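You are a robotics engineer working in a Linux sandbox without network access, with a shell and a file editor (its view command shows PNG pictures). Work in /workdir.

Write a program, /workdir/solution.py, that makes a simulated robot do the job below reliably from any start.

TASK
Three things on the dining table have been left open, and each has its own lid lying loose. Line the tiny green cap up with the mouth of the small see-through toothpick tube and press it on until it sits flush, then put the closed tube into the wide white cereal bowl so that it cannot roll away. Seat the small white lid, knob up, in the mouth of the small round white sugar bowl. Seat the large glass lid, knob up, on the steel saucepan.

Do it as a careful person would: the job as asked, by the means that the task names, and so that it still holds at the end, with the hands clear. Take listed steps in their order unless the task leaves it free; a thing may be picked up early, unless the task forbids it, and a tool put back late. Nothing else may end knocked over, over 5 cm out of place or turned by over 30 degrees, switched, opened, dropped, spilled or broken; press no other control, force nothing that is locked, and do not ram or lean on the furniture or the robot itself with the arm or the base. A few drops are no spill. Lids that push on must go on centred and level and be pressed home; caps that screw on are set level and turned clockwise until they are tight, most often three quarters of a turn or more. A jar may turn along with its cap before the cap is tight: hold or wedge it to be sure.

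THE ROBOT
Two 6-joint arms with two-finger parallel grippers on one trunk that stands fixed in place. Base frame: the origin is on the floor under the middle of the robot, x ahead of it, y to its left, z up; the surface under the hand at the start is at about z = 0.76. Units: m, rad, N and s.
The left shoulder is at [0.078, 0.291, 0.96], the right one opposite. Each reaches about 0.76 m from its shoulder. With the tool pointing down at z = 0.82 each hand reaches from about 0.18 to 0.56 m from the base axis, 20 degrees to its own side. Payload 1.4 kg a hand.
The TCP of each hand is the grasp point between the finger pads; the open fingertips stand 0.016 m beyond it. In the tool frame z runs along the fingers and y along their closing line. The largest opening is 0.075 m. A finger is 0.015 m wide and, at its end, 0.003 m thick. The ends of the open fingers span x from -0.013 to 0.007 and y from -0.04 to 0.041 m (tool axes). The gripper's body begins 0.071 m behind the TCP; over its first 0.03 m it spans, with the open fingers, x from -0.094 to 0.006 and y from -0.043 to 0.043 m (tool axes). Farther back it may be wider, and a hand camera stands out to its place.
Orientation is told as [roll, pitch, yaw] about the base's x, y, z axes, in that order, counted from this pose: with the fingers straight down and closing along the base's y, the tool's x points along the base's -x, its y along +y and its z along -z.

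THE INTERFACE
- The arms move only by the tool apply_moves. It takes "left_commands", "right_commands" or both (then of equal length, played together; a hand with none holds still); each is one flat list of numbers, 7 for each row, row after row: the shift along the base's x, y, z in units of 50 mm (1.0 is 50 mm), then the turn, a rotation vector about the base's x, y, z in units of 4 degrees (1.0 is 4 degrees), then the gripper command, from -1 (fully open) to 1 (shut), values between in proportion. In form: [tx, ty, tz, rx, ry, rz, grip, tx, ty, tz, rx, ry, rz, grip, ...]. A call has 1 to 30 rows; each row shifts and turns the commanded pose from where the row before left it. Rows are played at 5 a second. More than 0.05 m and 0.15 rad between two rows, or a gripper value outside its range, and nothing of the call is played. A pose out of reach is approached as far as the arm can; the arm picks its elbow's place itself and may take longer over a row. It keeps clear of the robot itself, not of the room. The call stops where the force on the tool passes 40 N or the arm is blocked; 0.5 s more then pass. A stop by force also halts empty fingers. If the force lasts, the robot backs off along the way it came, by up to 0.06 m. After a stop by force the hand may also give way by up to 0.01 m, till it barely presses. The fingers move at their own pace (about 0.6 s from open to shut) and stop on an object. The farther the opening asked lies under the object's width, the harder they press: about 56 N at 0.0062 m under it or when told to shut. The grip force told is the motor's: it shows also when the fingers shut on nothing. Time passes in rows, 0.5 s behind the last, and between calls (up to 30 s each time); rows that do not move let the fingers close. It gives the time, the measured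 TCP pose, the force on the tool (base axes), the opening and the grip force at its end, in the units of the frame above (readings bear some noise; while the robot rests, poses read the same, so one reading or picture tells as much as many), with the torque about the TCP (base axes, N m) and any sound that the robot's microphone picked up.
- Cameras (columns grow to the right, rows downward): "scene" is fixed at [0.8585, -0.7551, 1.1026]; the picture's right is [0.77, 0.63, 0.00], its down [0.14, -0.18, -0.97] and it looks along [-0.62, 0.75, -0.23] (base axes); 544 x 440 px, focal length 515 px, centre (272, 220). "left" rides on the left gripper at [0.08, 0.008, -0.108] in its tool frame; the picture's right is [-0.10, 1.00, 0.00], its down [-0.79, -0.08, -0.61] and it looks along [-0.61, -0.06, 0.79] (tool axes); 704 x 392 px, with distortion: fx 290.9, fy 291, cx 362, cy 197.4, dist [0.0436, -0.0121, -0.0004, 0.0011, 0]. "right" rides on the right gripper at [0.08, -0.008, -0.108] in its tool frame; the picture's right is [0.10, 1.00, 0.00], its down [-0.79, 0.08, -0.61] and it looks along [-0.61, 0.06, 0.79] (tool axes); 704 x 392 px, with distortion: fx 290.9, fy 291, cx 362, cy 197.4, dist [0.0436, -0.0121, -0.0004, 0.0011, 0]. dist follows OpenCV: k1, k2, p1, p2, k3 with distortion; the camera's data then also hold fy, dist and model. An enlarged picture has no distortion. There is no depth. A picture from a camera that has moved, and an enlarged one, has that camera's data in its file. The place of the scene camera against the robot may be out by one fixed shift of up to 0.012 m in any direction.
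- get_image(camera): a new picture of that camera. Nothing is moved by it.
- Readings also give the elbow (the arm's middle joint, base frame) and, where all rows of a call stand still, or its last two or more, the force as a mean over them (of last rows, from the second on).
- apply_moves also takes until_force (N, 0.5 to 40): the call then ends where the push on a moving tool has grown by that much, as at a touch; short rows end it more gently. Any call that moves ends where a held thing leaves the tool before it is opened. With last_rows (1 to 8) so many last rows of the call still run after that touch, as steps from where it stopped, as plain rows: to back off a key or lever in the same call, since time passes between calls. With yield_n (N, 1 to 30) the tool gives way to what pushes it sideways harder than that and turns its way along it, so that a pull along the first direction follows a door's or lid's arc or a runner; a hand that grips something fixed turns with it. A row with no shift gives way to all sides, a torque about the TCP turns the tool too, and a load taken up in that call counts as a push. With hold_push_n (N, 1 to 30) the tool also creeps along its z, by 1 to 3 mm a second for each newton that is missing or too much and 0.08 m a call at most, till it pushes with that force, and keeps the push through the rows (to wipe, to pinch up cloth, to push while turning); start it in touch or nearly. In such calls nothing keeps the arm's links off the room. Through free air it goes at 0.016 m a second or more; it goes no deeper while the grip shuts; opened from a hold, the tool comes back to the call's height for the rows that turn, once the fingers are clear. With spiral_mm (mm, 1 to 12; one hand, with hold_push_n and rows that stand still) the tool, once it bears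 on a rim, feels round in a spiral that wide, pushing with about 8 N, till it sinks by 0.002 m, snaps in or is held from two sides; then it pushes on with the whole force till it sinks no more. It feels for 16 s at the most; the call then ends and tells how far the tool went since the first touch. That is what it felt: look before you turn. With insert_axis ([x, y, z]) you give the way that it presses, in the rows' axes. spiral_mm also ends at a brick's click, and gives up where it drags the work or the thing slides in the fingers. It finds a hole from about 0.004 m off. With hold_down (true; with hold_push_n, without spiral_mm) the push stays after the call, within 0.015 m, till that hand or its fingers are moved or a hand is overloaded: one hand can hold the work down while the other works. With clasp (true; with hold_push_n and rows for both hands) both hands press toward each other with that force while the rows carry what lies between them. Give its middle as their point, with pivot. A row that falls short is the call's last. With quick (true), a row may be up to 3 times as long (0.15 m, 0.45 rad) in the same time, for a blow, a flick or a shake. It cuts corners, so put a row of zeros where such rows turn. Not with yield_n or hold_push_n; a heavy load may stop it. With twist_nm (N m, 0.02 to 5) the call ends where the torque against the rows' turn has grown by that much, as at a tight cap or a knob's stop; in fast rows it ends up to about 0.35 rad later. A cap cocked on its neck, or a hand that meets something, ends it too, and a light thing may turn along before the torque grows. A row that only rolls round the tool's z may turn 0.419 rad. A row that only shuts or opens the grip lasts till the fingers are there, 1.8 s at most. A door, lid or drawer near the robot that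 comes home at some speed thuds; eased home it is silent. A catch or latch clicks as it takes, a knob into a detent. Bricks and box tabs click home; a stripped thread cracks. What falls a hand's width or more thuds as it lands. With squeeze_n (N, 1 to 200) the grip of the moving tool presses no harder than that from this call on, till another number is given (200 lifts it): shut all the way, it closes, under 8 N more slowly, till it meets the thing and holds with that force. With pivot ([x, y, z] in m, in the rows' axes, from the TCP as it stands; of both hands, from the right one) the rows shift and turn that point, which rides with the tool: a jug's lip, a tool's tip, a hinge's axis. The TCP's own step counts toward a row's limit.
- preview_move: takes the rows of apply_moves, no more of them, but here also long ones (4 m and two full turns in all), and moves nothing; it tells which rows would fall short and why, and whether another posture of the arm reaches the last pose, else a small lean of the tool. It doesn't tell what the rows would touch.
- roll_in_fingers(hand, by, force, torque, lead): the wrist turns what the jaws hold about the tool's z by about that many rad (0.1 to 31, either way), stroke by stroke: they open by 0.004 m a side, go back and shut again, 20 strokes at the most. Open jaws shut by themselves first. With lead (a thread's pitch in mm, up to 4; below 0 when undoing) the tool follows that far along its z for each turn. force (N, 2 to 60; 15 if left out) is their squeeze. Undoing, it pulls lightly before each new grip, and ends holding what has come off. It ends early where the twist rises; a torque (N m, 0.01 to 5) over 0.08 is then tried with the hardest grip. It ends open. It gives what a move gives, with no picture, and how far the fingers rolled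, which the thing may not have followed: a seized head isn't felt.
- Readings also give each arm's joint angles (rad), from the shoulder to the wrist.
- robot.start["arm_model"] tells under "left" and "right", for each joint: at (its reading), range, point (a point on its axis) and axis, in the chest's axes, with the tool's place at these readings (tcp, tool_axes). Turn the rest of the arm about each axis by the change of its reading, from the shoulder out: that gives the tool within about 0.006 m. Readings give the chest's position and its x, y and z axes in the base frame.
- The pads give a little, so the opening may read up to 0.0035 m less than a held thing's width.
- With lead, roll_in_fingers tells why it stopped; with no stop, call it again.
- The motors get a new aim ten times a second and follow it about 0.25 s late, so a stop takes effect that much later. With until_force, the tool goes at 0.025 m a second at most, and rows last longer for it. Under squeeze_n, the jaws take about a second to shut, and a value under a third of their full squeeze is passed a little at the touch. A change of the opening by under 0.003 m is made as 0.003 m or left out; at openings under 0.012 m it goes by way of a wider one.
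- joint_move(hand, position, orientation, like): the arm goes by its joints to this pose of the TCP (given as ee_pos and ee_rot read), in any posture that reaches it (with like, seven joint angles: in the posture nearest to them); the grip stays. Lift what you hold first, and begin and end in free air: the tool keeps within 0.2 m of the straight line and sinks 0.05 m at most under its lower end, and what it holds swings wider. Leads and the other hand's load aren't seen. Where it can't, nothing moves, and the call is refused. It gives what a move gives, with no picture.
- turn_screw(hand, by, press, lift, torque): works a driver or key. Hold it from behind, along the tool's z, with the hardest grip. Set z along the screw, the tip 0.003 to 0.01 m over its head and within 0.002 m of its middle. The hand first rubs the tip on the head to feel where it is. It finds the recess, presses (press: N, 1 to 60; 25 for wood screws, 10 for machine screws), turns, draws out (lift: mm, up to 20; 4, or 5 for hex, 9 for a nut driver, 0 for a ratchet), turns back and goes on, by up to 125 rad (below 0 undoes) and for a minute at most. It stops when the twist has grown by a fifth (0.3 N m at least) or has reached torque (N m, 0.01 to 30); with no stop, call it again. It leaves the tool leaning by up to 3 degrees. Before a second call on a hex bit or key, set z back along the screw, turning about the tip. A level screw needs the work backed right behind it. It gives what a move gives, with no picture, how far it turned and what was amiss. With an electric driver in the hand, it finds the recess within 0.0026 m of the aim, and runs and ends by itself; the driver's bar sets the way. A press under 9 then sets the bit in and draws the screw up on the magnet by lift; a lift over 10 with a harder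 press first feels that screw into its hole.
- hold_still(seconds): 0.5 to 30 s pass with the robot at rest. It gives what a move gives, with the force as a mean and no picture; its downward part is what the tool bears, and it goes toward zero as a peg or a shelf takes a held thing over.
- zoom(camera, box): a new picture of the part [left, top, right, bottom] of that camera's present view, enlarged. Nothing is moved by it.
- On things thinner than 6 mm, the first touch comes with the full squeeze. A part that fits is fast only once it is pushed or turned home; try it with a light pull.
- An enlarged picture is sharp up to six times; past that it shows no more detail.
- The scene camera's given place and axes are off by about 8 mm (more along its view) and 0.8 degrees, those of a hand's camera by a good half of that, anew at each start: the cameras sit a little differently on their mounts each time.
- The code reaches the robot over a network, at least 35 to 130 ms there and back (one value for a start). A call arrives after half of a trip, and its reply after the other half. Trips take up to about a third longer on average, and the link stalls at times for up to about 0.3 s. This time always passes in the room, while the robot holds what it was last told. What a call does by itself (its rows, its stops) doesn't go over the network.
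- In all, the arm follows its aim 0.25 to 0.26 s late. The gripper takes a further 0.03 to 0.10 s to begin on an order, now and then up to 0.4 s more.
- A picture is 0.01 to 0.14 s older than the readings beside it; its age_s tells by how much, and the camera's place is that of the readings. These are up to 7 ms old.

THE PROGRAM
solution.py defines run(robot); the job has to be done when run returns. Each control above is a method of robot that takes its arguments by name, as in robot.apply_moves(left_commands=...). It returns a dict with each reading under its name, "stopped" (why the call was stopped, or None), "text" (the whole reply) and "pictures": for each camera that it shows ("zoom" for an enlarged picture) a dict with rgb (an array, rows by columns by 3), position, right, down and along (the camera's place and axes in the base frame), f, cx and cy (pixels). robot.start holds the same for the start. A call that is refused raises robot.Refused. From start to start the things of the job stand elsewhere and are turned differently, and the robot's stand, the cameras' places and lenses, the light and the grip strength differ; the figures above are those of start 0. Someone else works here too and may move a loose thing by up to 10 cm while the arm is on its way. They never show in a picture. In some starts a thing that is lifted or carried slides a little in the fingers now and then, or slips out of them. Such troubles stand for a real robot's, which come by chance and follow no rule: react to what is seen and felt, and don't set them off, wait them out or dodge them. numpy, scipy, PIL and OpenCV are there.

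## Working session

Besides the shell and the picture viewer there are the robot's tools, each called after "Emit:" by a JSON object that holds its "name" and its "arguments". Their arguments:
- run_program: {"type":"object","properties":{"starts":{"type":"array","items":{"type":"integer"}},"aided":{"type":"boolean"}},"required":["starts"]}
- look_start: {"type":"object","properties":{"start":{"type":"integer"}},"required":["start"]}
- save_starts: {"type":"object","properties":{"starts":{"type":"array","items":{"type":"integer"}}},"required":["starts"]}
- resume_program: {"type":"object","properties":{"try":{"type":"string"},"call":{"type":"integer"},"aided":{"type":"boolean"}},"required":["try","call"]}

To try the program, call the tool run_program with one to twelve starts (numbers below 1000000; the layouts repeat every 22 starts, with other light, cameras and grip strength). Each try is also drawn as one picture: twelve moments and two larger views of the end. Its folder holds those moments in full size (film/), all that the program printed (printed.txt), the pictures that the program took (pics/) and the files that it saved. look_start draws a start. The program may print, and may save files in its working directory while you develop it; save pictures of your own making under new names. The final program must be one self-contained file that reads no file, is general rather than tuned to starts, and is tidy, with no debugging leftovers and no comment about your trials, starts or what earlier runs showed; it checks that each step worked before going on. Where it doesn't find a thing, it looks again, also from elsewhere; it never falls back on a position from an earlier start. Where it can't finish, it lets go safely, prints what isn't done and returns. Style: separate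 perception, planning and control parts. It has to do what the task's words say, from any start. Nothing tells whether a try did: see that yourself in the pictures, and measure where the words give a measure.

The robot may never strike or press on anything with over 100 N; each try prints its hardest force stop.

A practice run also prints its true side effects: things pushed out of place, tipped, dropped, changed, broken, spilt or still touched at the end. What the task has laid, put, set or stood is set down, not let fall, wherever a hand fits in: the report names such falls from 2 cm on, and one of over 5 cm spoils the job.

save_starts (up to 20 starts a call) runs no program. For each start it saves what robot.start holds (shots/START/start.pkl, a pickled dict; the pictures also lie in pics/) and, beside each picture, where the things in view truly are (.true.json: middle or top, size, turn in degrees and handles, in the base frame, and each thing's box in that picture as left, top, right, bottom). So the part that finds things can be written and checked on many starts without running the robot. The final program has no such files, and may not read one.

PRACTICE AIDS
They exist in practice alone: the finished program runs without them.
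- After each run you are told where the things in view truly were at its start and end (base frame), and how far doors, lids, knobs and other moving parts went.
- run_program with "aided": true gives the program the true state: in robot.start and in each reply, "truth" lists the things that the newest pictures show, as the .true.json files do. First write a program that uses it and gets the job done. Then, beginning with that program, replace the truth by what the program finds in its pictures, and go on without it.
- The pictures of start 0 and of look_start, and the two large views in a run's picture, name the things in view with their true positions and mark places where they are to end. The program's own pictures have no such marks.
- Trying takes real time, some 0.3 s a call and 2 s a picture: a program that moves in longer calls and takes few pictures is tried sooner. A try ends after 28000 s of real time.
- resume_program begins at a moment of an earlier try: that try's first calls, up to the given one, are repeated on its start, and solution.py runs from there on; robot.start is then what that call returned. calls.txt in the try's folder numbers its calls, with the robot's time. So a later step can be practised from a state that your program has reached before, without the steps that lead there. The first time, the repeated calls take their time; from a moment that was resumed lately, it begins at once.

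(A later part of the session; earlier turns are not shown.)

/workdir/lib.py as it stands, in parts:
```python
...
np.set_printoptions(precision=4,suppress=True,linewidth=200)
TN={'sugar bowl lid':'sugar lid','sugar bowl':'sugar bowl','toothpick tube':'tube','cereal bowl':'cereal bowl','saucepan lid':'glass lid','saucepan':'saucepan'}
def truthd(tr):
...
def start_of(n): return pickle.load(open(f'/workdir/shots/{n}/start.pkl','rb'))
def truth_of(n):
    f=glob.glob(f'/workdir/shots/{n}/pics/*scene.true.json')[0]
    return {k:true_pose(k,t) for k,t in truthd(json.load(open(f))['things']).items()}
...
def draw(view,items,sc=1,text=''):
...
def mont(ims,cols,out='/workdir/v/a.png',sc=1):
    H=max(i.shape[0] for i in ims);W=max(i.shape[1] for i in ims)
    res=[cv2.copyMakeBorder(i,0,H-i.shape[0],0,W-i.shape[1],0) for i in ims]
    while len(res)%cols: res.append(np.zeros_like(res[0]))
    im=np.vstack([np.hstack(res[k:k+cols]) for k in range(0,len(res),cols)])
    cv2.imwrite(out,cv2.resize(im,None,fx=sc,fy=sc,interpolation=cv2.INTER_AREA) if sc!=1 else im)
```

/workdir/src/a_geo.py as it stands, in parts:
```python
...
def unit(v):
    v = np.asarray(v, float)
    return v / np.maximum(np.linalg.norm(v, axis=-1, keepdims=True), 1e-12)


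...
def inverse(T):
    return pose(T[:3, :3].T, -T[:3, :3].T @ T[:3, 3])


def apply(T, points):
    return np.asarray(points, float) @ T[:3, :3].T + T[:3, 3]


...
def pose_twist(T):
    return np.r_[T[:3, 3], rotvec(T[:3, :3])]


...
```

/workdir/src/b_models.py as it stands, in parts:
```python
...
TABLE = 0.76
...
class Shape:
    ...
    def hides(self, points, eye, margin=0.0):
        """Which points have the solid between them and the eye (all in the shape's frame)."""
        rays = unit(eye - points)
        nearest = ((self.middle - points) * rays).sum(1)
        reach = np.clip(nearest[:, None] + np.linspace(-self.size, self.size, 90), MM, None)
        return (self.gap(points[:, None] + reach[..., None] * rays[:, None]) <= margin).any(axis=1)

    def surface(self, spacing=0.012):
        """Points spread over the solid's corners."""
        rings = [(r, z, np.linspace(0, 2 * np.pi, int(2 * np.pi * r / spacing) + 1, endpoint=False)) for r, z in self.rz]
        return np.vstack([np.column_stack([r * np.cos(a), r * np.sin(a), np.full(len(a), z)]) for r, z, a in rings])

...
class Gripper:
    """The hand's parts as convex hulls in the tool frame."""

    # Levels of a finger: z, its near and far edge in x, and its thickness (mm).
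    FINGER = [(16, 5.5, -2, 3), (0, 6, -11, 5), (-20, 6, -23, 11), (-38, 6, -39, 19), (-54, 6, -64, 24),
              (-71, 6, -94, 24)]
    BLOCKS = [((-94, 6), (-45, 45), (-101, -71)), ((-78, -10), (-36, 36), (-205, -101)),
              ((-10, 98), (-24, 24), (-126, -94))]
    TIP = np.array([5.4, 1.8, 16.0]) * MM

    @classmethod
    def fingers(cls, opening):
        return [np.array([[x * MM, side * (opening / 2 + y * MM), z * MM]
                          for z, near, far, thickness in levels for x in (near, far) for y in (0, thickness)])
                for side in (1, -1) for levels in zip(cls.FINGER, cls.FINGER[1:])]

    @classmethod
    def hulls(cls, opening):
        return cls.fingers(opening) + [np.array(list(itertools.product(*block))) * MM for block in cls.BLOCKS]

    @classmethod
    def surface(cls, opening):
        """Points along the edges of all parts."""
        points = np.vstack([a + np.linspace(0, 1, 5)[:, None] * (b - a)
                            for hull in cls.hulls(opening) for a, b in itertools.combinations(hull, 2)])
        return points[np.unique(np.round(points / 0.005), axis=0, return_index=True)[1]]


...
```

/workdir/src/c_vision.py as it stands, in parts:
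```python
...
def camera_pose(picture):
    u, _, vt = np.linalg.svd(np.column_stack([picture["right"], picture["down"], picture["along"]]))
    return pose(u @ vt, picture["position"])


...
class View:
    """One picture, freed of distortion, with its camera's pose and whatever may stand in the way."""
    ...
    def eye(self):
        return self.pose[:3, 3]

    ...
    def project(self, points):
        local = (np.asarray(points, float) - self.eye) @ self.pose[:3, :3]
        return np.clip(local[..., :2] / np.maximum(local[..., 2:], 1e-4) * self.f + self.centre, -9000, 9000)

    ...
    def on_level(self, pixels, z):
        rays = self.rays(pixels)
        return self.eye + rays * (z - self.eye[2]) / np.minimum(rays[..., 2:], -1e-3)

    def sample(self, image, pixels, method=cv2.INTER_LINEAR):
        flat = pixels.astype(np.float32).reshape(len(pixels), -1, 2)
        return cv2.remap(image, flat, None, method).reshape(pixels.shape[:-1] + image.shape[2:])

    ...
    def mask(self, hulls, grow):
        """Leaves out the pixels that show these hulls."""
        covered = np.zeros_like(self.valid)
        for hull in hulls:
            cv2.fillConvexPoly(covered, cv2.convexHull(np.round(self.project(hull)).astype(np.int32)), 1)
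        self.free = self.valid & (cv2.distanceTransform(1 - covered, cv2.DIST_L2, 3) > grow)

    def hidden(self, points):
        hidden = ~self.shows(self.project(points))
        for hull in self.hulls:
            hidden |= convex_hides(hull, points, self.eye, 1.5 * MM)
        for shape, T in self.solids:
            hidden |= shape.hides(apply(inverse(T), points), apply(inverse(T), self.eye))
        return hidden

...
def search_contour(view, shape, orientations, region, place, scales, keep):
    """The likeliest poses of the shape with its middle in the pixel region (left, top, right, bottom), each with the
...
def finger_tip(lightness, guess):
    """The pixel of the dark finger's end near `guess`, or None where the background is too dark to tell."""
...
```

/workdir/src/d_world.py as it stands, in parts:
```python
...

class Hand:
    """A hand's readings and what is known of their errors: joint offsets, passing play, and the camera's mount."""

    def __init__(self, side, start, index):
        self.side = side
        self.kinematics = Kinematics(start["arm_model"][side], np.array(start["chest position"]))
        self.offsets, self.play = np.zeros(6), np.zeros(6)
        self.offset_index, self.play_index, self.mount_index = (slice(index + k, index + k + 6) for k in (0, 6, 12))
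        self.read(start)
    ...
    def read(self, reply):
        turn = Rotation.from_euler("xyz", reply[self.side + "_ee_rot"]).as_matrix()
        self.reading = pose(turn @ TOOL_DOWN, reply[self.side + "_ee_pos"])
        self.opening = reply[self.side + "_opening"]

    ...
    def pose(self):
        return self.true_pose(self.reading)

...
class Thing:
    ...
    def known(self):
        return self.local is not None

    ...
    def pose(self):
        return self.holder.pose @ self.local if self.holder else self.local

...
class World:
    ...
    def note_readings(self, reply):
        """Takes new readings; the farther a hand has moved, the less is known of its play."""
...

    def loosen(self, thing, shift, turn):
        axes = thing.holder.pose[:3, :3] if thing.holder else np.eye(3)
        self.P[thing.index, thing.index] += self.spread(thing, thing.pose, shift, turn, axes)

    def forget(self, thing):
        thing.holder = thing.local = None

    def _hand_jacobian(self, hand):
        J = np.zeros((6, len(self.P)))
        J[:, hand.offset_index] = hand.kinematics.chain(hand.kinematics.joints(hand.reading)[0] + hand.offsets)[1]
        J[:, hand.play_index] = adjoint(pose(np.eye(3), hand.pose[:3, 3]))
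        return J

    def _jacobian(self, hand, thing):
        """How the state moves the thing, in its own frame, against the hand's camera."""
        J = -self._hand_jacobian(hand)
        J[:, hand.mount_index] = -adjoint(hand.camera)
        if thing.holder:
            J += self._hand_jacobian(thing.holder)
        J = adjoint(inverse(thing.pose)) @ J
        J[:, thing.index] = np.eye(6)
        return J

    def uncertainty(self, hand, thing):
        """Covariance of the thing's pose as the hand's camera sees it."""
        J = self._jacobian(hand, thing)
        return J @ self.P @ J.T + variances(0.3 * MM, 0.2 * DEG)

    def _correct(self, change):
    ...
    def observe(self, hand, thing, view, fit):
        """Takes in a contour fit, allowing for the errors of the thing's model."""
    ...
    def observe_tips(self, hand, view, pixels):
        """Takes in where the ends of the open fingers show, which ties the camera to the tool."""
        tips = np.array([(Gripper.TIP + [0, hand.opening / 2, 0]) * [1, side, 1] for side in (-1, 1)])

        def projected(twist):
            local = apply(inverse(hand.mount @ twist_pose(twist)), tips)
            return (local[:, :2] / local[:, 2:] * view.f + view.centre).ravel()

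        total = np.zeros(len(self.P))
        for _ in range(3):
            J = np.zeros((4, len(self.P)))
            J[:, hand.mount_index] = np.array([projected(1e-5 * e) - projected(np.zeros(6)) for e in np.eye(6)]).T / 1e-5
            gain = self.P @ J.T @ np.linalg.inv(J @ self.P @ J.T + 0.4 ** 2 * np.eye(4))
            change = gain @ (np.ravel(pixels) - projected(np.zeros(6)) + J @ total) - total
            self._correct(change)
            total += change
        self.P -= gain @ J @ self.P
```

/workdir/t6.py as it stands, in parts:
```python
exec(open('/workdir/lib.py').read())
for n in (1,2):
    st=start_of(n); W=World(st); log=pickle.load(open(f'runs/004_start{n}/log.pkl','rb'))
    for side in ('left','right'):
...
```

```bash
cd /workdir && cat > src/e_eyes.py <<'EOF'
# ---------------------------------------------------------------------------------------------------------------------
# Perception: looking for the things and keeping track of them
# ---------------------------------------------------------------------------------------------------------------------

class Eyes:
    """Takes pictures with the hands' cameras and brings the world up to date from them."""

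    CLEAR = ("glass lid", "tube")

    def __init__(self, robot, world):
        self.robot, self.world = robot, world
        self.wide = {hand: View(robot.start["pictures"][side]) for side, hand in world.hands.items()}
        self.tip_views = dict.fromkeys(self.wide, 0)

    def take(self, hand, points=None, border=0.0):
        """A picture from the hand's camera: whole, or enlarged so as to show `points` and a border (m) round them."""
        wide = self.wide[hand]
        wide.pose, size = hand.camera, np.array(wide.valid.shape[::-1])
        if points is not None:
            pixels, pad = wide.project(points), border * wide.f[0] / max(np.mean(wide.depth(points)), 0.05)
            low, high = np.clip([pixels.min(axis=0) - pad, pixels.max(axis=0) + pad], 0, size)
            half = size / 2 * max(np.max((high - low) / size), 1 / 6)
            if half[0] < 0.42 * size[0]:
                middle = np.clip((low + high) / 2, half, size - half)
                box = [int(value) for value in np.r_[middle - half, middle + half]]
                return self._open(hand, self.robot.zoom(camera=hand.side, box=box)["pictures"]["zoom"])
        view = self._open(hand, self.robot.get_image(camera=hand.side)["pictures"][hand.side])
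        self.calibrate(hand, view)
        return view

    def _open(self, hand, picture):
        hand.reading = camera_pose(picture) @ inverse(hand.given_mount)
        return View(picture)

    def calibrate(self, hand, view):
        """Ties the camera to the tool by the ends of the open fingers, in the first few pictures that show them."""
        if self.tip_views[hand] >= 3 or hand.opening < Gripper.WIDEST - MM:
            return
        view.pose = hand.camera
        guesses = view.project(apply(hand.pose, Gripper.tips(hand.opening)))
        found = [finger_tip(view.lab[..., 0], guess) for guess in guesses]
        if all(tip is not None for tip in found) and self.world.observe_tips(hand, view, found):
            self.tip_views[hand] += 1

    def _aim(self, hand, view, thing):
        """Gives the view its camera's best known pose, and all that may hide the thing."""
        view.pose = hand.camera
        hulls = {other: [apply(other.pose, hull) for hull in Gripper.hulls(other.opening)] for other in self.wide}
        own = hulls.pop(hand)[:-2]
        view.hulls = [hull for parts in hulls.values() for hull in parts]
        view.solids = [(other.shape, other.pose) for other in self.world.things.values()
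                       if other.known and other is not thing and other.name not in self.CLEAR]
        if thing.holder is hand and thing.shape.radius < 0.02:
            view.hulls += own
            view.mask([], 0)
        else:
            view.mask(own, view.f[0] * (0.008 if self.tip_views[hand] else 0.03))

    def _scatter(self, hand, view, thing):
        """The standard error (px) of where the thing's middle shows, and the covariance of its pose."""
        covariance = self.world.uncertainty(hand, thing)
        J = (view.pose[:3, :2].T @ thing.pose[:3, :3]) @ np.hstack([np.eye(3), np.cross(np.eye(3), thing.shape.middle).T])
        scatter = np.sqrt(np.linalg.eigvalsh(J @ covariance @ J.T)[-1])
        return scatter * view.f[0] / max(view.depth(thing.middle), 0.03), covariance

    def _convincing(self, view, thing, fit):
        return fit is not None and fit.quality > 0.4 and fit.coverage > 0.25

    def track(self, hand, view, thing):
        """Finds the thing about where it is believed to be. Returns whether it was there."""
        self._aim(hand, view, thing)
        shape, depth = thing.shape, view.depth(thing.middle)
        if depth < 0.05:
            return False
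        scatter, covariance = self._scatter(hand, view, thing)
        starts = [(thing.pose, min(scatter, 4.0))]
        if scatter > 2.5:
            centre, reach = view.project(thing.middle), 3 * scatter + 4

            def place(pixels):
                rays = view.rays(pixels)
                return view.eye + rays * depth / (rays @ view.pose[:3, 2])[..., None]

            starts += search_contour(view, shape, [thing.pose[:3, :3]], np.r_[centre - reach, centre + reach], place,
                                     (0.96, 1, 1.04), 2)
        fits = [fit_contour(view, shape, start, thing.pose, covariance, 1.5 * spread) for start, spread in starts]
        fits = [fit for fit in fits if self._convincing(view, thing, fit) and surprise(thing.pose, fit.pose, covariance) < 5]
        if fits:
            self.world.observe(hand, thing, view, max(fits, key=lambda fit: fit.quality))
        return bool(fits)

    def find(self, hand, view, thing, orientations, region=None):
        """Seeks a thing on the table, in the whole picture or a pixel region of it. Returns whether it was found."""
        shape = thing.shape
        self.world.forget(thing)
        self._aim(hand, view, thing)
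        region = np.r_[0, 0, view.valid.shape[::-1]] if region is None else region
        scales = (0.92, 1, 1.08) if self.world.tilt_error(hand) > 1.5 * DEG else (1,)
        best = None
        for height, turns in itertools.groupby(orientations, lambda R: round(shape.resting_height(R), 4)):
            def place(pixels):
                return view.on_level(pixels, TABLE + height)

            for start, blur in search_contour(view, shape, list(turns), region, place, scales, 4):
                middle = place(view.project(apply(start, shape.middle)))
                resting = pose(start[:3, :3], middle - start[:3, :3] @ shape.middle)
                self.world.rest(thing, resting, 0.03)
                covariance = self.world.uncertainty(hand, thing)
                fit = fit_contour(view, shape, start, resting, covariance, 1.5 * blur)
                if (self._convincing(view, thing, fit) and surprise(resting, fit.pose, covariance) < 4
                        and (best is None or fit.quality > best[1].quality)):
                    best = resting, fit
        self.world.forget(thing)
        if best:
            self.world.rest(thing, best[0], 0.03)
            self.world.observe(hand, thing, view, best[1])
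        return thing.known


EOF
python3 - <<'EOF'
import re
def sub(f,a,b,c=1):
    s=open(f).read(); assert s.count(a)>=1,(f,a); open(f,'w').write(s.replace(a,b,c))
sub('src/b_models.py','''    def surface(self, spacing=0.012):''','''    def resting_height(self, R):
        """How high the middle is when the shape lies on a flat top, turned by R."""
        return np.max(self.rz[:, 0] * np.hypot(R[0, 2], R[1, 2]) + (self.middle[2] - self.rz[:, 1]) * R[2, 2])

    def surface(self, spacing=0.012):''')
sub('src/b_models.py','''    TIP = np.array([5.4, 1.8, 16.0]) * MM
''','''    WIDEST = 0.075

    @staticmethod
    def tips(opening):
        """The fingers' ends as the hand's own camera sees them."""
        return np.array([[5.4 * MM, side * (opening / 2 + 1.8 * MM), 16 * MM] for side in (-1, 1)])
''')
sub('src/b_models.py','''    BLOCKS = [((-94, 6), (-45, 45), (-101, -71)), ((-78''','''    BLOCKS = [((-94, 6), (-45, 45), (-101, -71)), ((-70, -30), (-18, 18), (-72, -62)), ((-78''')
sub('src/d_world.py','''        tips = np.array([(Gripper.TIP + [0, hand.opening / 2, 0]) * [1, side, 1] for side in (-1, 1)])
''','''        tips, pixels = Gripper.tips(hand.opening), np.ravel(pixels)
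''')
sub('src/d_world.py','''            gain = self.P @ J.T @ np.linalg.inv(J @ self.P @ J.T + 0.4 ** 2 * np.eye(4))
            change = gain @ (np.ravel(pixels) - projected(np.zeros(6)) + J @ total) - total
            self._correct(change)
            total += change
        self.P -= gain @ J @ self.P
''','''            weight = np.linalg.inv(J @ self.P @ J.T + 0.6 ** 2 * np.eye(4))
            error = pixels - projected(np.zeros(6)) + J @ total
            if not total.any() and error @ weight @ error > 25:
                return False
            change = self.P @ J.T @ weight @ error - total
            self._correct(change)
            total += change
        self.P -= self.P @ J.T @ weight @ J @ self.P
        return True


''')
sub('src/d_world.py','''    def loosen(self''','''    def rest(self, thing, T, shift):
        """Puts a thing on the table, where its height and lean are known."""
        self.place(thing, T, [shift, shift, 0.4 * MM], [0.2 * DEG, 0.2 * DEG, 10 * DEG])

    def loosen(self''')
sub('src/d_world.py','''    def _jacobian(self, hand, thing):''','''    def tilt_error(self, hand):
        """The standard error (rad) of how the hand leans."""
        J = self._hand_jacobian(hand)[3:5]
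        return np.sqrt(np.trace(J @ self.P @ J.T))

    def _jacobian(self, hand, thing):''')
sub('src/d_world.py','''class Hand:''','''def surprise(expected, found, covariance):
    """By how many standard errors a found pose lies off the expected one; a turn about the own axis doesn't count."""
    error = pose_twist(inverse(expected) @ found)[:5]
    return np.sqrt(error @ np.linalg.solve(covariance[:5, :5], error))


class Hand:''')
sub('src/c_vision.py','''        self.free = self.valid & (cv2.distanceTransform(1 - covered, cv2.DIST_L2, 3) > grow)
''','''        self.free = self.valid & (cv2.distanceTransform(1 - covered, cv2.DIST_L2, 3) > grow)
''')
EOF
cat > t7.py <<'EOF'
exec(open('/workdir/lib.py').read())
class Fake: pass
n=int(sys.argv[1])
st=start_of(n); W=World(st); log=pickle.load(open(f'runs/004_start{n}/log.pkl','rb')); tr=truth_of(n)
rb=Fake(); rb.start=st; E=Eyes(rb,W)
fits=[]
_f=fit_contour
def fit_contour(*a):
    r=_f(*a)
    if r: fits.append(r)
    return r
ims=[]
for e in log:
    if e['cam']=='scene': continue
    h=W.hands[e['cam']]; W.note_readings(e['read']); v=E._open(h,e['pic']); E.calibrate(h,v)
    s=''
    for name in ('cereal bowl','glass lid','saucepan','sugar bowl','sugar lid'):
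        th=W.things[name]; fits.clear(); t=time.time()
        mode='t' if th.known else 'F'
        ok=E.track(h,v,th) if th.known else E.find(h,v,th,[np.eye(3)])
        q=sorted([f.quality for f in fits])[::-1][:2]
        s+=f' | {name[:7]} {mode}{int(ok)} q={np.round(q,2)} '+(str(np.round((th.pose[:3,3]-tr[name][:3,3])[:2]*1000).astype(int)) if ok else '')+f' {time.time()-t:.1f}s'
    print(e['cam'][0],E.tip_views[h],s)
    v.pose=h.camera
    ims.append(draw(v,[(t.shape,t.pose) for t in W.things.values() if t.known]))
for h in W.hands.values(): print(np.degrees(h.offsets),pose_twist(inverse(h.given_mount)@h.mount))
mont(ims[:6],2); mont(ims[12:18],2,'v/b.png')
EOF
python3 t7.py 2
```

```text
l 1  | cereal  F1 q=[0.88 0.68] [  8 -11] 0.8s | glass l F1 q=[0.66 0.51] [ 362 -246] 0.5s | saucepa F1 q=[0.5 0.4] [10 -7] 0.5s | sugar b F1 q=[0.67 0.44] [ -2 -12] 0.5s | sugar l F1 q=[0.82 0.44] [-4 -3] 0.4s
l 1  | cereal  t1 q=[0.79] [ 3 -4] 0.1s | glass l t1 q=[0.58] [ 360 -240] 0.1s | saucepa t1 q=[0.52] [ 6 -2] 0.1s | sugar b t1 q=[0.63] [ 2 -7] 0.1s | sugar l t1 q=[0.84] [-1 -2] 0.1s
l 2  | cereal  t1 q=[0.8 0.8] [ 0 -7] 0.1s | glass l t0 q=[0.24]  0.1s | saucepa t1 q=[0.63] [ 7 -6] 0.1s | sugar b t1 q=[0.69] [ -3 -11] 0.1s | sugar l t1 q=[0.86] [-4 -3] 0.1s
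l 3  | cereal  t1 q=[0.78] [-2 -7] 0.1s | glass l t1 q=[0.44] [ 355 -245] 0.1s | saucepa t1 q=[0.64] [ 6 -6] 0.1s | sugar b t0 q=[]  0.0s | sugar l t1 q=[0.86] [-5 -3] 0.1s
l 3  | cereal  t1 q=[0.81 0.81] [-2 -5] 0.1s | glass l t0 q=[0.16]  0.1s | saucepa t1 q=[0.68] [ 2 -4] 0.1s | sugar b t1 q=[0.74] [-3 -6] 0.1s | sugar l t0 q=[]  0.0s
l 3  | cereal  t1 q=[0.82] [-4 -3] 0.1s | glass l t0 q=[0.16]  0.1s | saucepa t1 q=[0.74] [ 1 -2] 0.1s | sugar b t1 q=[0.78] [-3 -5] 0.1s | sugar l t0 q=[]  0.0s
l 3  | cereal  t1 q=[0.81] [-5 -2] 0.1s | glass l t0 q=[0.16]  0.1s | saucepa t1 q=[0.6] [ 0 -2] 0.1s | sugar b t1 q=[0.62] [-4 -4] 0.1s | sugar l t1 q=[0.76] [-5 -1] 0.1s
l 3  | cereal  t1 q=[0.86] [-4 -2] 0.1s | glass l t0 q=[0.19]  0.1s | saucepa t1 q=[0.67] [ 0 -2] 0.1s | sugar b t1 q=[0.64] [-2 -4] 0.0s | sugar l t1 q=[0.77] [-4 -2] 0.0s
l 3  | cereal  t1 q=[0.79] [-4 -3] 0.1s | glass l t0 q=[0.2]  0.1s | saucepa t1 q=[0.65] [-1 -2] 0.1s | sugar b t0 q=[]  0.0s | sugar l t1 q=[0.8] [-4 -2] 0.1s
l 3  | cereal  t1 q=[0.78] [-5 -3] 0.1s | glass l t0 q=[0.11]  0.1s | saucepa t1 q=[0.67] [-1 -2] 0.1s | sugar b t1 q=[0.61] [-4 -5] 0.1s | sugar l t1 q=[0.84] [-5 -2] 0.1s
l 3  | cereal  t1 q=[0.79] [-5 -3] 0.1s | glass l t0 q=[0.12]  0.1s | saucepa t0 q=[]  0.0s | sugar b t1 q=[0.8] [-5 -4] 0.1s | sugar l t1 q=[0.85] [-5 -1] 0.1s
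l 3  | cereal  t1 q=[0.83] [-6 -2] 0.1s | glass l t0 q=[0.18]  0.1s | saucepa t1 q=[0.75] [-2 -2] 0.1s | sugar b t1 q=[0.74] [-5 -3] 0.1s | sugar l t0 q=[]  0.0s
r 1  | cereal  t1 q=[0.82 0.82] [-6 -3] 0.2s | glass l t0 q=[0.11]  0.1s | saucepa t0 q=[0.66]  0.1s | sugar b t0 q=[]  0.0s | sugar l t1 q=[0.78] [-3  1] 0.1s
r 2  | cereal  t1 q=[0.82 0.19] [-6 -2] 0.1s | glass l t0 q=[0.08]  0.1s | saucepa t1 q=[0.41] [-2 -2] 0.1s | sugar b t1 q=[0.7] [-7 -2] 0.1s | sugar l t1 q=[0.83] [-8 -1] 0.1s
r 3  | cereal  t1 q=[0.8] [-6 -3] 0.1s | glass l t0 q=[0.07]  0.1s | saucepa t0 q=[0.39]  0.1s | sugar b t1 q=[0.76] [-8 -2] 0.1s | sugar l t0 q=[]  0.0s
r 3  | cereal  t1 q=[0.76] [-7 -3] 0.1s | glass l t0 q=[0.09]  0.1s | saucepa t0 q=[0.32]  0.1s | sugar b t1 q=[0.77] [-8 -2] 0.1s | sugar l t1 q=[0.51] [-7 -1] 0.1s
r 3  | cereal  t1 q=[0.82] [-7 -3] 0.1s | glass l t0 q=[0.07]  0.1s | saucepa t1 q=[0.74] [-3 -3] 0.1s | sugar b t1 q=[0.74] [-9 -3] 0.1s | sugar l t0 q=[]  0.1s
r 3  | cereal  t1 q=[0.79] [-7 -4] 0.1s | glass l t0 q=[0.08]  0.1s | saucepa t1 q=[0.81] [-3 -3] 0.1s | sugar b t1 q=[0.79] [-9 -4] 0.1s | sugar l t0 q=[]  0.0s
r 3  | cereal  t1 q=[0.76] [-7 -4] 0.1s | glass l t0 q=[0.06]  0.1s | saucepa t1 q=[0.7] [-3 -3] 0.1s | sugar b t1 q=[0.76] [-9 -4] 0.1s | sugar l t1 q=[0.82] [-8 -2] 0.1s
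r 3  | cereal  t1 q=[0.77] [-7 -4] 0.1s | glass l t0 q=[0.07]  0.1s | saucepa t0 q=[0.72]  0.1s | sugar b t1 q=[0.73] [-10  -4] 0.1s | sugar l t1 q=[0.8] [-8 -1] 0.1s
r 3  | cereal  t1 q=[0.83] [-7 -5] 0.1s | glass l t0 q=[0.07]  0.1s | saucepa t1 q=[0.66] [-3 -4] 0.1s | sugar b t1 q=[0.7] [-10  -4] 0.1s | sugar l t1 q=[0.86] [-8 -2] 0.1s
r 3  | cereal  t1 q=[0.83] [-7 -5] 0.1s | glass l t0 q=[0.1]  0.1s | saucepa t1 q=[0.68] [-3 -4] 0.1s | sugar b t1 q=[0.71] [-10  -4] 0.1s | sugar l t1 q=[0.83] [-8 -2] 0.1s
r 3  | cereal  t1 q=[0.79] [-7 -5] 0.1s | glass l t0 q=[0.04]  0.1s | saucepa t1 q=[0.54] [-3 -4] 0.1s | sugar b t1 q=[0.81] [-10  -4] 0.1s | sugar l t0 q=[]  0.1s
r 3  | cereal  t1 q=[0.84] [-7 -5] 0.1s | glass l t0 q=[0.09]  0.1s | saucepa t1 q=[0.63] [-4 -4] 0.1s | sugar b t1 q=[0.8] [-9 -4] 0.1s | sugar l t0 q=[]  0.0s
[0.346  0.4099 0.2135 1.7206 0.0687 0.6062] [-0.0001 -0.0008 -0.0043  0.0027 -0.003   0.0026]
[-0.3415  0.9278 -0.0503  2.4497  0.3843 -1.4691] [ 0.0025 -0.0026 -0.006  -0.0083 -0.0026  0.0009]
```

View /workdir/v/a.png

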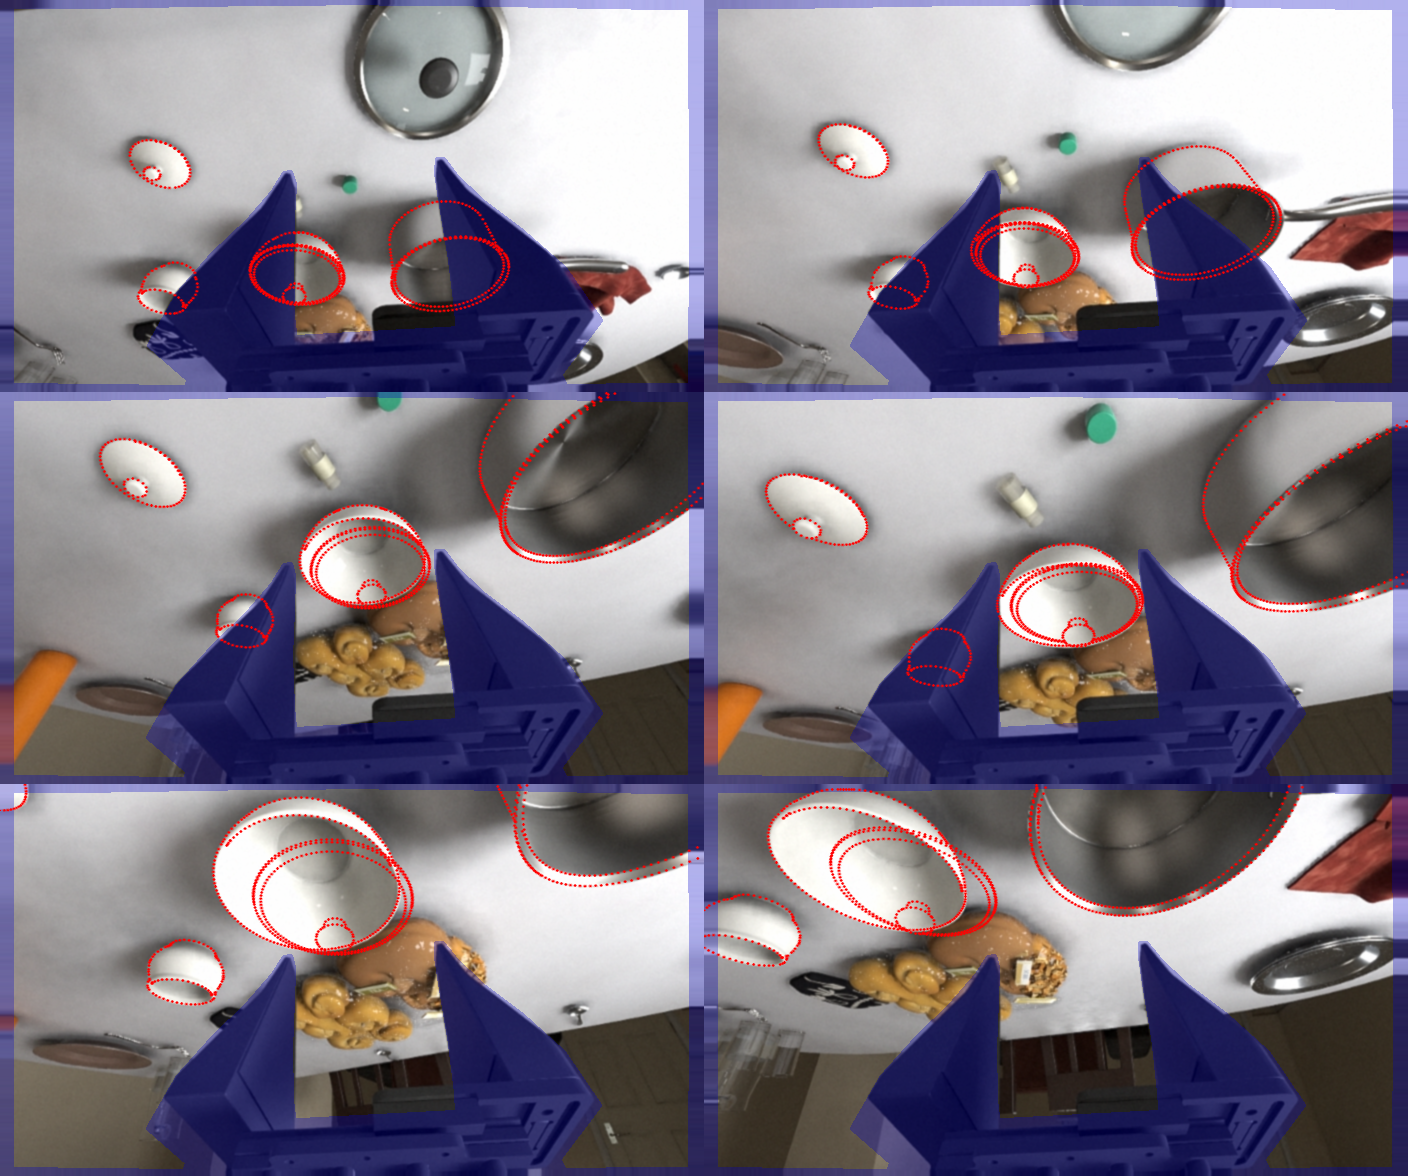

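```bash
cd /workdir && sed -i 's/((-70, -30), (-18, 18), (-72, -62))/((-8, 6), (-38, 38), (-71, -62))/' src/b_models.py && cat > t8.py <<'EOF'
exec(open('/workdir/lib.py').read())
class Fake: pass
_f=fit_contour; fits=[]
def fit_contour(*a):
    r=_f(*a)
    if r: fits.append(r)
    return r
RINGS={'glass lid':{'knob':[(6,58),(14,57.6)],'glass':[(45,27.5),(60,23.4),(70,19.5)]},'saucepan':{'in':[(83,70),(83,50),(83,30)]},
'cereal bowl':{'in':[(68,53),(60,37),(45,19)]},'sugar bowl':{'all':[(44.4,33.6),(42.4,44.3),(40,51)],'in':[(35,55),(38,45)]},'sugar lid':{'top':[(30,14.1),(20,17.9),(4,36)]}}
def ring(rz,n=16):
    a=np.arange(n)*2*np.pi/n
    return np.vstack([np.c_[r*np.cos(a),r*np.sin(a),np.full(n,z)] for r,z in rz])*MM
stats={}; ims=[]
def process(W,E,h,v,tag):
    E.calibrate(h,v)
    for name in ('cereal bowl','sugar lid','glass lid','sugar bowl','saucepan'):
        th=W.things[name]; fits.clear(); ok=E.track(h,v,th)
        if not fits: continue
        f=max(fits,key=lambda f:f.quality)
        if f.coverage<0.3: continue
        stats.setdefault((name,'q'),[]).append((f.quality,tag))
        if not ok: continue
        T=f.pose; sh=th.shape
        P=apply(T,ring([(sh.radius*1000*1.25+10,0),(sh.radius*1000*1.5+20,0)],24)); k=~v.hidden(P)&~sh.hides(apply(inverse(T),P),apply(inverse(T),v.eye))
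        if k.sum()<5: continue
        tab=np.median(v.sample(v.lab,v.project(P[k])),axis=0)
        for key,rz in RINGS[name].items():
            Q=ring(rz); eye=apply(inverse(T),v.eye); k=~v.hidden(apply(T,Q))&~sh.hides(Q+unit(eye-Q)*0.004,eye)
            if k.sum()<4: continue
            c=np.median(v.sample(v.lab,v.project(apply(T,Q[k]))),axis=0)
            stats.setdefault((name,key),[]).append((c[0]/tab[0],tag))
            stats.setdefault((name,key+' chroma'),[]).append((np.hypot(*(c-tab)[1:]),tag))
for n in range(40):
    st=start_of(n); W=World(st); tr=truth_of(n); rb=Fake(); rb.start=st; E=Eyes(rb,W)
    for k,T in tr.items(): W.rest(W.things[k],T,0.0005)
    for side in ('left','right'): process(W,E,W.hands[side],View(st['pictures'][side]),f'{n}{side[0]}')
    if n in(1,2,6,9):
        for i,e in enumerate(pickle.load(open(f'runs/004_start{n}/log.pkl','rb'))):
            if e['cam']=='scene': continue
            h=W.hands[e['cam']]; W.note_readings(e['read']); process(W,E,h,E._open(h,e['pic']),f'{n}#{i}')
for k,v in sorted(stats.items()):
    v.sort(); x=np.array([a for a,_ in v]); print(k,len(x),np.round(np.percentile(x,[0,3,10,50,90,97,100]),2),[t for _,t in v[:4]],[t for _,t in v[-2:]])
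EOF
python3 t8.py
```

```text
('cereal bowl', 'in') 153 [0.66 0.75 0.82 1.03 1.35 1.53 1.97] ['29r', '38r', '24l', '7r'] ['2#18', '2#12']
('cereal bowl', 'in chroma') 153 [1.2  1.79 2.03 3.48 5.07 5.55 7.43] ['9#12', '9#29', '9#14', '2#20'] ['6#25', '6#24']
('cereal bowl', 'q') 165 [0.16 0.27 0.71 0.79 0.87 0.89 0.97] ['6#20', '6#23', '8r', '23r'] ['2#12', '6#12']
('glass lid', 'glass') 99 [0.64 0.65 0.68 0.75 0.82 0.84 0.87] ['9#13', '9#28', '1#13', '30l'] ['33r', '27r']
('glass lid', 'glass chroma') 99 [1.59 2.54 2.96 3.48 4.11 4.64 5.13] ['2#25', '1#23', '6#25', '2#26'] ['30r', '0l']
('glass lid', 'knob') 80 [0.21 0.24 0.27 0.33 0.84 1.08 1.18] ['12l', '34l', '35l', '31l'] ['1#22', '1#29']
('glass lid', 'knob chroma') 80 [0.31 0.51 0.71 2.32 4.19 5.72 8.13] ['2#26', '39l', '1#21', '1#20'] ['25l', '0l']
('glass lid', 'q') 103 [0.34 0.4  0.48 0.73 0.83 0.84 0.85] ['13l', '28r', '6r', '6#19'] ['24l', '9#13']
('saucepan', 'in') 121 [0.28 0.33 0.44 0.64 0.77 0.88 1.23] ['2#30', '2#23', '13r', '2#15'] ['8l', '30l']
('saucepan', 'in chroma') 121 [0.07 0.31 0.53 1.55 3.76 4.96 7.39] ['13r', '2#12', '8l', '9#28'] ['6#9', '6#25']
('saucepan', 'q') 140 [0.21 0.27 0.38 0.58 0.7  0.73 0.84] ['28r', '6#19', '8r', '6r'] ['9#19', '6#12']
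('sugar bowl', 'all') 105 [0.72 0.82 0.86 1.1  1.34 1.38 1.55] ['22r', '2#27', '11l', '0r'] ['1#17', '1#14']
('sugar bowl', 'all chroma') 105 [0.71 1.04 1.46 2.47 4.05 5.   6.82] ['9#21', '2#14', '9#18', '9#27'] ['6#26', '36l']
('sugar bowl', 'in') 94 [0.49 0.57 0.69 0.91 1.23 1.42 1.64] ['2#29', '2#20', '2#25', '2#24'] ['13l', '35l']
('sugar bowl', 'in chroma') 94 [1.16 1.48 1.7  2.7  4.03 4.92 5.16] ['6#28', '9#21', '9#18', '6#20'] ['2#20', '2#23']
('sugar bowl', 'q') 110 [0.22 0.38 0.52 0.68 0.76 0.81 0.83] ['5r', '31l', '33l', '9#15'] ['1#29', '2#12']
('sugar lid', 'q') 137 [0.3  0.64 0.72 0.79 0.85 0.87 0.94] ['22r', '0r', '3r', '19r'] ['6#16', '8r']
('sugar lid', 'top') 135 [0.87 0.97 1.06 1.1  1.14 1.17 1.22] ['33l', '1#27', '27r', '1#15'] ['22l', '8r']
('sugar lid', 'top chroma') 135 [2.25 2.59 3.12 4.09 4.64 4.82 5.08] ['1r', '1#19', '1#18', '4l'] ['27r', '2#16']
```

```bash
cd /workdir && cat > t9.py <<'EOF'
exec(open('/workdir/lib.py').read())
class Fake: pass
ims=[]
for tag in sys.argv[1:]:
    n=int(tag[:-1]); side={'l':'left','r':'right'}[tag[-1]]
    st=start_of(n); W=World(st); tr=truth_of(n); rb=Fake(); rb.start=st; E=Eyes(rb,W)
    for k,T in tr.items(): W.rest(W.things[k],T,0.0005)
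    h=W.hands[side]; v=View(st['pictures'][side]); E.calibrate(h,v)
    s=''.join(str(int(E.track(h,v,W.things[k]))) for k in ('cereal bowl','sugar lid','glass lid','sugar bowl','saucepan'))
    v.pose=h.camera
    ims.append(draw(v,[(t.shape,t.pose) for t in W.things.values() if t.known],1,tag+' '+s+' tips %d'%E.tip_views[h]))
mont(ims,2)
EOF
python3 t9.py 2l 13l 8r 23r 28r 6r
```

```text
(no output)
```

View /workdir/v/a.png

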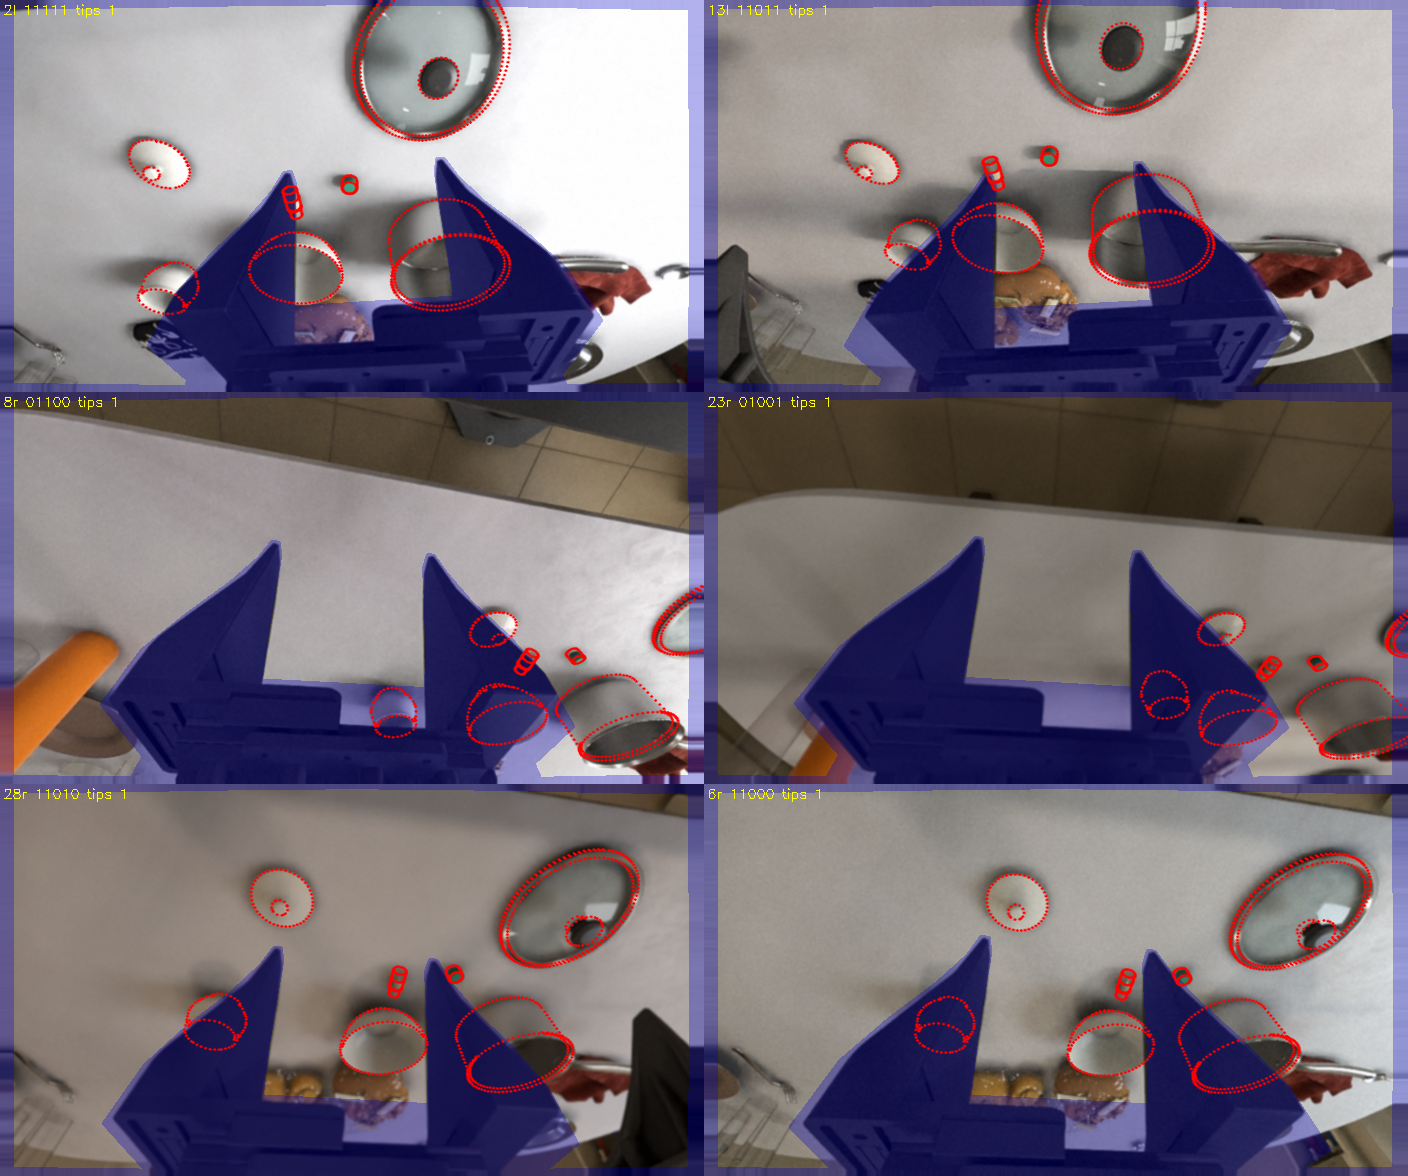

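```bash
cd /workdir && python3 - <<'EOF'
import pickle,numpy as np
np.set_printoptions(precision=1,suppress=True,linewidth=200)
rec=pickle.load(open('runs/005_start2/fric.pkl','rb'))
q0=rec[0][0]; s=np.array([1,1,-1,1,1,1])
for q,m,f,c in rec: print('%5.0f'%((q-q0)[0]*1000),(m-q0)*s*1000,np.array(f),c)
EOF
```

```text
    0 [ 2.4 -9.9 -4.2  9.2  6.   6.9] [-5.   2.3 -1.4] 3.1
    2 [ 3.1 -6.8 -2.6  9.9  7.2  7.5] [-4.8  1.6 -2.2] 3.9
    4 [ 3.5 -6.5 -1.7 10.5  7.4  7.9] [-5.5  1.4 -1.1] 4.6
    6 [ 6.4 -7.1 -4.5  8.3  9.2  9.6] [-4.1  1.3 -0.5] 5.4
    8 [ 6.4 -6.7 -3.6  8.9  9.1  9.6] [-5.   2.4 -1.2] 6.1
   10 [ 7.5 -6.8 -4.2  6.3  8.9  8.8] [-3.1  1.5  0.7] 6.9
   12 [ 8.7 -1.8 -0.3  9.4 10.4  8.1] [-5.   2.3 -1.4] 7.6
   14 [ 9.2 -1.9 -0.7  9.  10.6  8.6] [-4.6  3.  -1.2] 8.5
   16 [ 9.4 -1.7 -0.5  9.1 10.7  8.8] [-4.7  1.9 -1. ] 9.2
   18 [12.3 -0.6 -1.   6.5 11.1  9.5] [-7.5  4.3 -1.3] 10.0
   20 [16.1  3.4  4.9  9.6 16.2 16.6] [-4.4  2.1 -0.9] 10.8
   22 [15.9  3.3  4.6  9.5 16.2 16.5] [-3.5  2.5  0.4] 11.5
   24 [17.5 15.4 22.1 29.  17.  18.3] [-5.1  3.5 -0.9] 12.2
   26 [19.3 15.8 23.2 29.7 18.  18.1] [-4.1  1.9 -1.2] 13.0
   28 [20.9 16.3 23.1 29.1 16.6 19.6] [-3.9  2.1 -0.4] 13.8
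   30 [23.6 16.7 21.9 27.8 21.7 26.7] [-4.3  2.4 -0.9] 14.5
   28 [23.3 16.9 22.6 28.3 21.6 26.4] [-4.3  3.4 -0.3] 15.3
   26 [22.7 19.8 26.3 29.1 21.4 25.8] [-6.3  1.7 -1.7] 16.0
   24 [20.3 17.3 24.6 28.  21.3 25.4] [ 3.1 -1.7  1.4] 17.0
   22 [20.5 18.4 26.1 28.3 21.4 25.6] [-0.1  0.   0.3] 17.7
   20 [19.3 18.4 25.6 27.8 20.9 24.5] [-1.3  0.2  0.2] 18.5
   18 [17.5 19.2 26.6 24.9 20.1 20. ] [ 7.6 -4.6  1.7] 19.3
   16 [18.4 18.7 23.8 22.6 20.5 20.8] [ 1.5 -0.5  1.3] 20.1
   14 [17.2 18.1 23.4 22.7 20.  19.8] [-0.2 -0.4 -0.5] 20.9
   12 [14.4 16.9 13.6 12.9 16.4 18.1] [ 6.3 -4.   1.3] 21.7
   10 [12.1 16.9 11.7 10.9 16.2 17.8] [ 1.  -1.5 -0.6] 22.5
    8 [11.1 16.7 11.3 10.5 11.8 12.3] [ 0.7 -1.7 -0.3] 23.2
    6 [ 7.6 17.1 11.6 10.3 10.4  9.1] [ 1.4 -1.3 -0.6] 24.0
    4 [ 7.6 17.1 11.9 10.6 10.4  9.1] [ 0.3 -0.8 -0.6] 24.7
    2 [ 3.8 10.7 -1.7 -4.6  9.6  6.4] [ 7.5 -3.7  1.4] 25.5
    0 [ 3.2 12.2  0.8 -1.7  9.2  5.9] [ 3.6 -2.4  0.2] 26.2
   -2 [ 3.2 12.2  0.8 -1.7  9.2  5.9] [ 3.9 -2.9  0.3] 27.0
   -4 [-1.5  9.9 -0.6 -3.2 -2.   0.7] [ 4.3 -2.1  0.8] 27.8
   -6 [-2.7  9.9 -0.6 -3.3 -2.5 -0.4] [ 3.7 -3.1  0.7] 28.5
   -8 [-5.2  9.3 -1.9 -4.  -3.6 -2.7] [ 0.5 -1.5 -0.7] 29.2
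  -10 [-5.2  9.3 -1.9 -4.  -3.6 -2.7] [ 2.4 -1.5 -1.1] 30.0
  -12 [ -9.4   3.4  -7.   -9.3  -6.8 -10.3] [ 5.7 -3.   0.5] 30.8
  -14 [ -9.4   3.5  -7.7 -10.1  -6.8 -10.3] [ 3.  -1.7  0.2] 31.5
  -16 [-12.2   4.1  -6.7  -9.8  -8.  -12.8] [ 3.3 -1.  -0.5] 32.3
  -18 [-13.6  -1.2  -7.5 -11.2  -8.6 -12.3] [ 6.5 -3.1  1.3] 33.0
  -20 [-13.2  -1.1  -8.1 -11.9  -7.4 -12. ] [ 6.7 -2.1  0.4] 33.8
  -22 [-16.5  -8.1 -18.8 -19.7 -11.9 -19.5] [ 5.2 -3.2  0.9] 34.5
  -24 [-21.3  -8.7 -20.5 -21.  -18.8 -19.3] [ 1.6 -1.5 -1.3] 35.3
  -26 [-22.8  -8.4 -19.  -19.7 -21.5 -20.7] [ 0.4 -0.4 -0.5] 36.0
  -28 [-26.   -8.6 -16.5 -20.  -24.9 -28.1] [ 5.6 -2.   0.3] 36.8
  -30 [-26.5 -17.1 -29.2 -30.2 -24.3 -26.8] [ 4.7 -2.2  2.2] 37.6
  -28 [-26.5 -17.  -29.9 -31.  -24.3 -26.8] [ 3.7 -2.6 -0.2] 38.3
  -26 [-25.5 -17.  -29.5 -30.6 -24.7 -27.6] [ 3.2 -1.1  0.2] 39.1
  -24 [-24.6 -16.3 -26.1 -23.9 -24.3 -26.9] [-0.9  0.1 -1.4] 39.8
  -22 [-23.5 -15.9 -25.5 -23.7 -23.8 -25.8] [-0.6  1.  -0.5] 40.6
  -20 [-20.6 -16.3 -26.3 -23.  -17.6 -23.2] [-5.9  3.6 -3.5] 41.3
  -18 [-20.8 -15.4 -22.3 -21.  -17.7 -23.4] [-3.4  1.1 -2.4] 42.1
  -16 [-20.6 -15.3 -21.8 -20.5 -17.6 -23.2] [-0.5  0.5 -0.9] 42.8
  -14 [-18.  -15.7 -16.6 -16.9 -17.3 -22.7] [-7.2  2.9 -3.2] 43.6
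  -12 [-17.2 -15.7 -16.1 -16.5 -17.  -22. ] [-1.9  1.3 -0.8] 44.4
  -10 [-14.1 -15.8 -14.2  -9.4 -10.9 -15.5] [-8.3  3.  -3.4] 45.1
   -8 [-11.7 -15.5 -12.9  -8.4  -9.9 -13.4] [-1.5  1.9  0.3] 45.9
   -6 [-11.5 -15.3 -12.7  -8.3  -9.8 -13.2] [-2.4  1.8 -1.8] 46.6
   -4 [ -9.5 -14.9 -12.8  -8.9 -10.  -11.4] [-2.5  0.5 -0.7] 47.4
   -2 [ -7.4 -14.6 -12.4  -8.7  -9.1  -9.5] [-1.4  1.8 -0.4] 48.1
    0 [ -3.2 -14.6 -13.6  -9.7  -2.1  -1.2] [-5.5  2.7 -2.2] 48.9
    0 [ -3.4 -14.8 -13.4  -9.4  -2.2  -1.4] [-3.6  1.4 -0.4] 50.4
    0 [ -3.2 -14.7 -13.2  -9.3  -2.1  -1.2] [-3.4  1.5 -0.2] 52.0
    0 [ -3.3 -14.3 -12.6  -9.1  -2.1  -1.3] [-2.5  1.1  0. ] 53.5
    0 [ -3.1 -14.1 -12.3  -9.   -2.   -1.1] [-3.5  1.9 -0.5] 55.1
  -30 [-26.2 -21.4 -27.7 -29.4 -24.9 -28.3] [10.4 -4.6  1.5] 55.8
   24 [20.8  4.   6.3 11.9 23.5 17.3] [-6.6  2.8 -2. ] 56.6
  -20 [-17.8  -2.7 -16.8 -20.2 -17.7 -18.9] [ 3.6 -1.9  0.5] 57.3
   17 [ 9.3  0.1  3.8  9.6 10.9  6.8] [1.1 0.  0.5] 58.1
  -14 [-12.3  -0.1 -14.5 -14.4 -13.9 -14.7] [ 5.6 -3.   0.5] 58.9
   12 [ 6.4  2.7 -7.4 -0.4  9.3  6.1] [-9.   4.6 -3.1] 59.6
  -10 [ -7.9  -1.4 -12.7 -12.2  -8.  -10.7] [ 8.8 -4.4  1.5] 60.4
    8 [ 0.8  0.4 -3.3  4.8  3.7  4.5] [-3.7  2.2 -2.1] 61.1
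   -6 [-5.4 -0.  -1.6 -3.3 -0.  -6.6] [ 7.  -4.1  2.5] 61.9
    4 [-0.1 -0.8 -7.2 -8.1  0.4 -3.7] [ 2.9 -0.8  0.1] 62.6
   -2 [-3.2  0.6 -4.6 -4.8 -0.2 -4.7] [ 2.4 -1.5  0.2] 63.4
    0 [-2.4  0.8 -4.6 -5.1 -0.7 -5.8] [-0.3  0.6  0.4] 64.1
```

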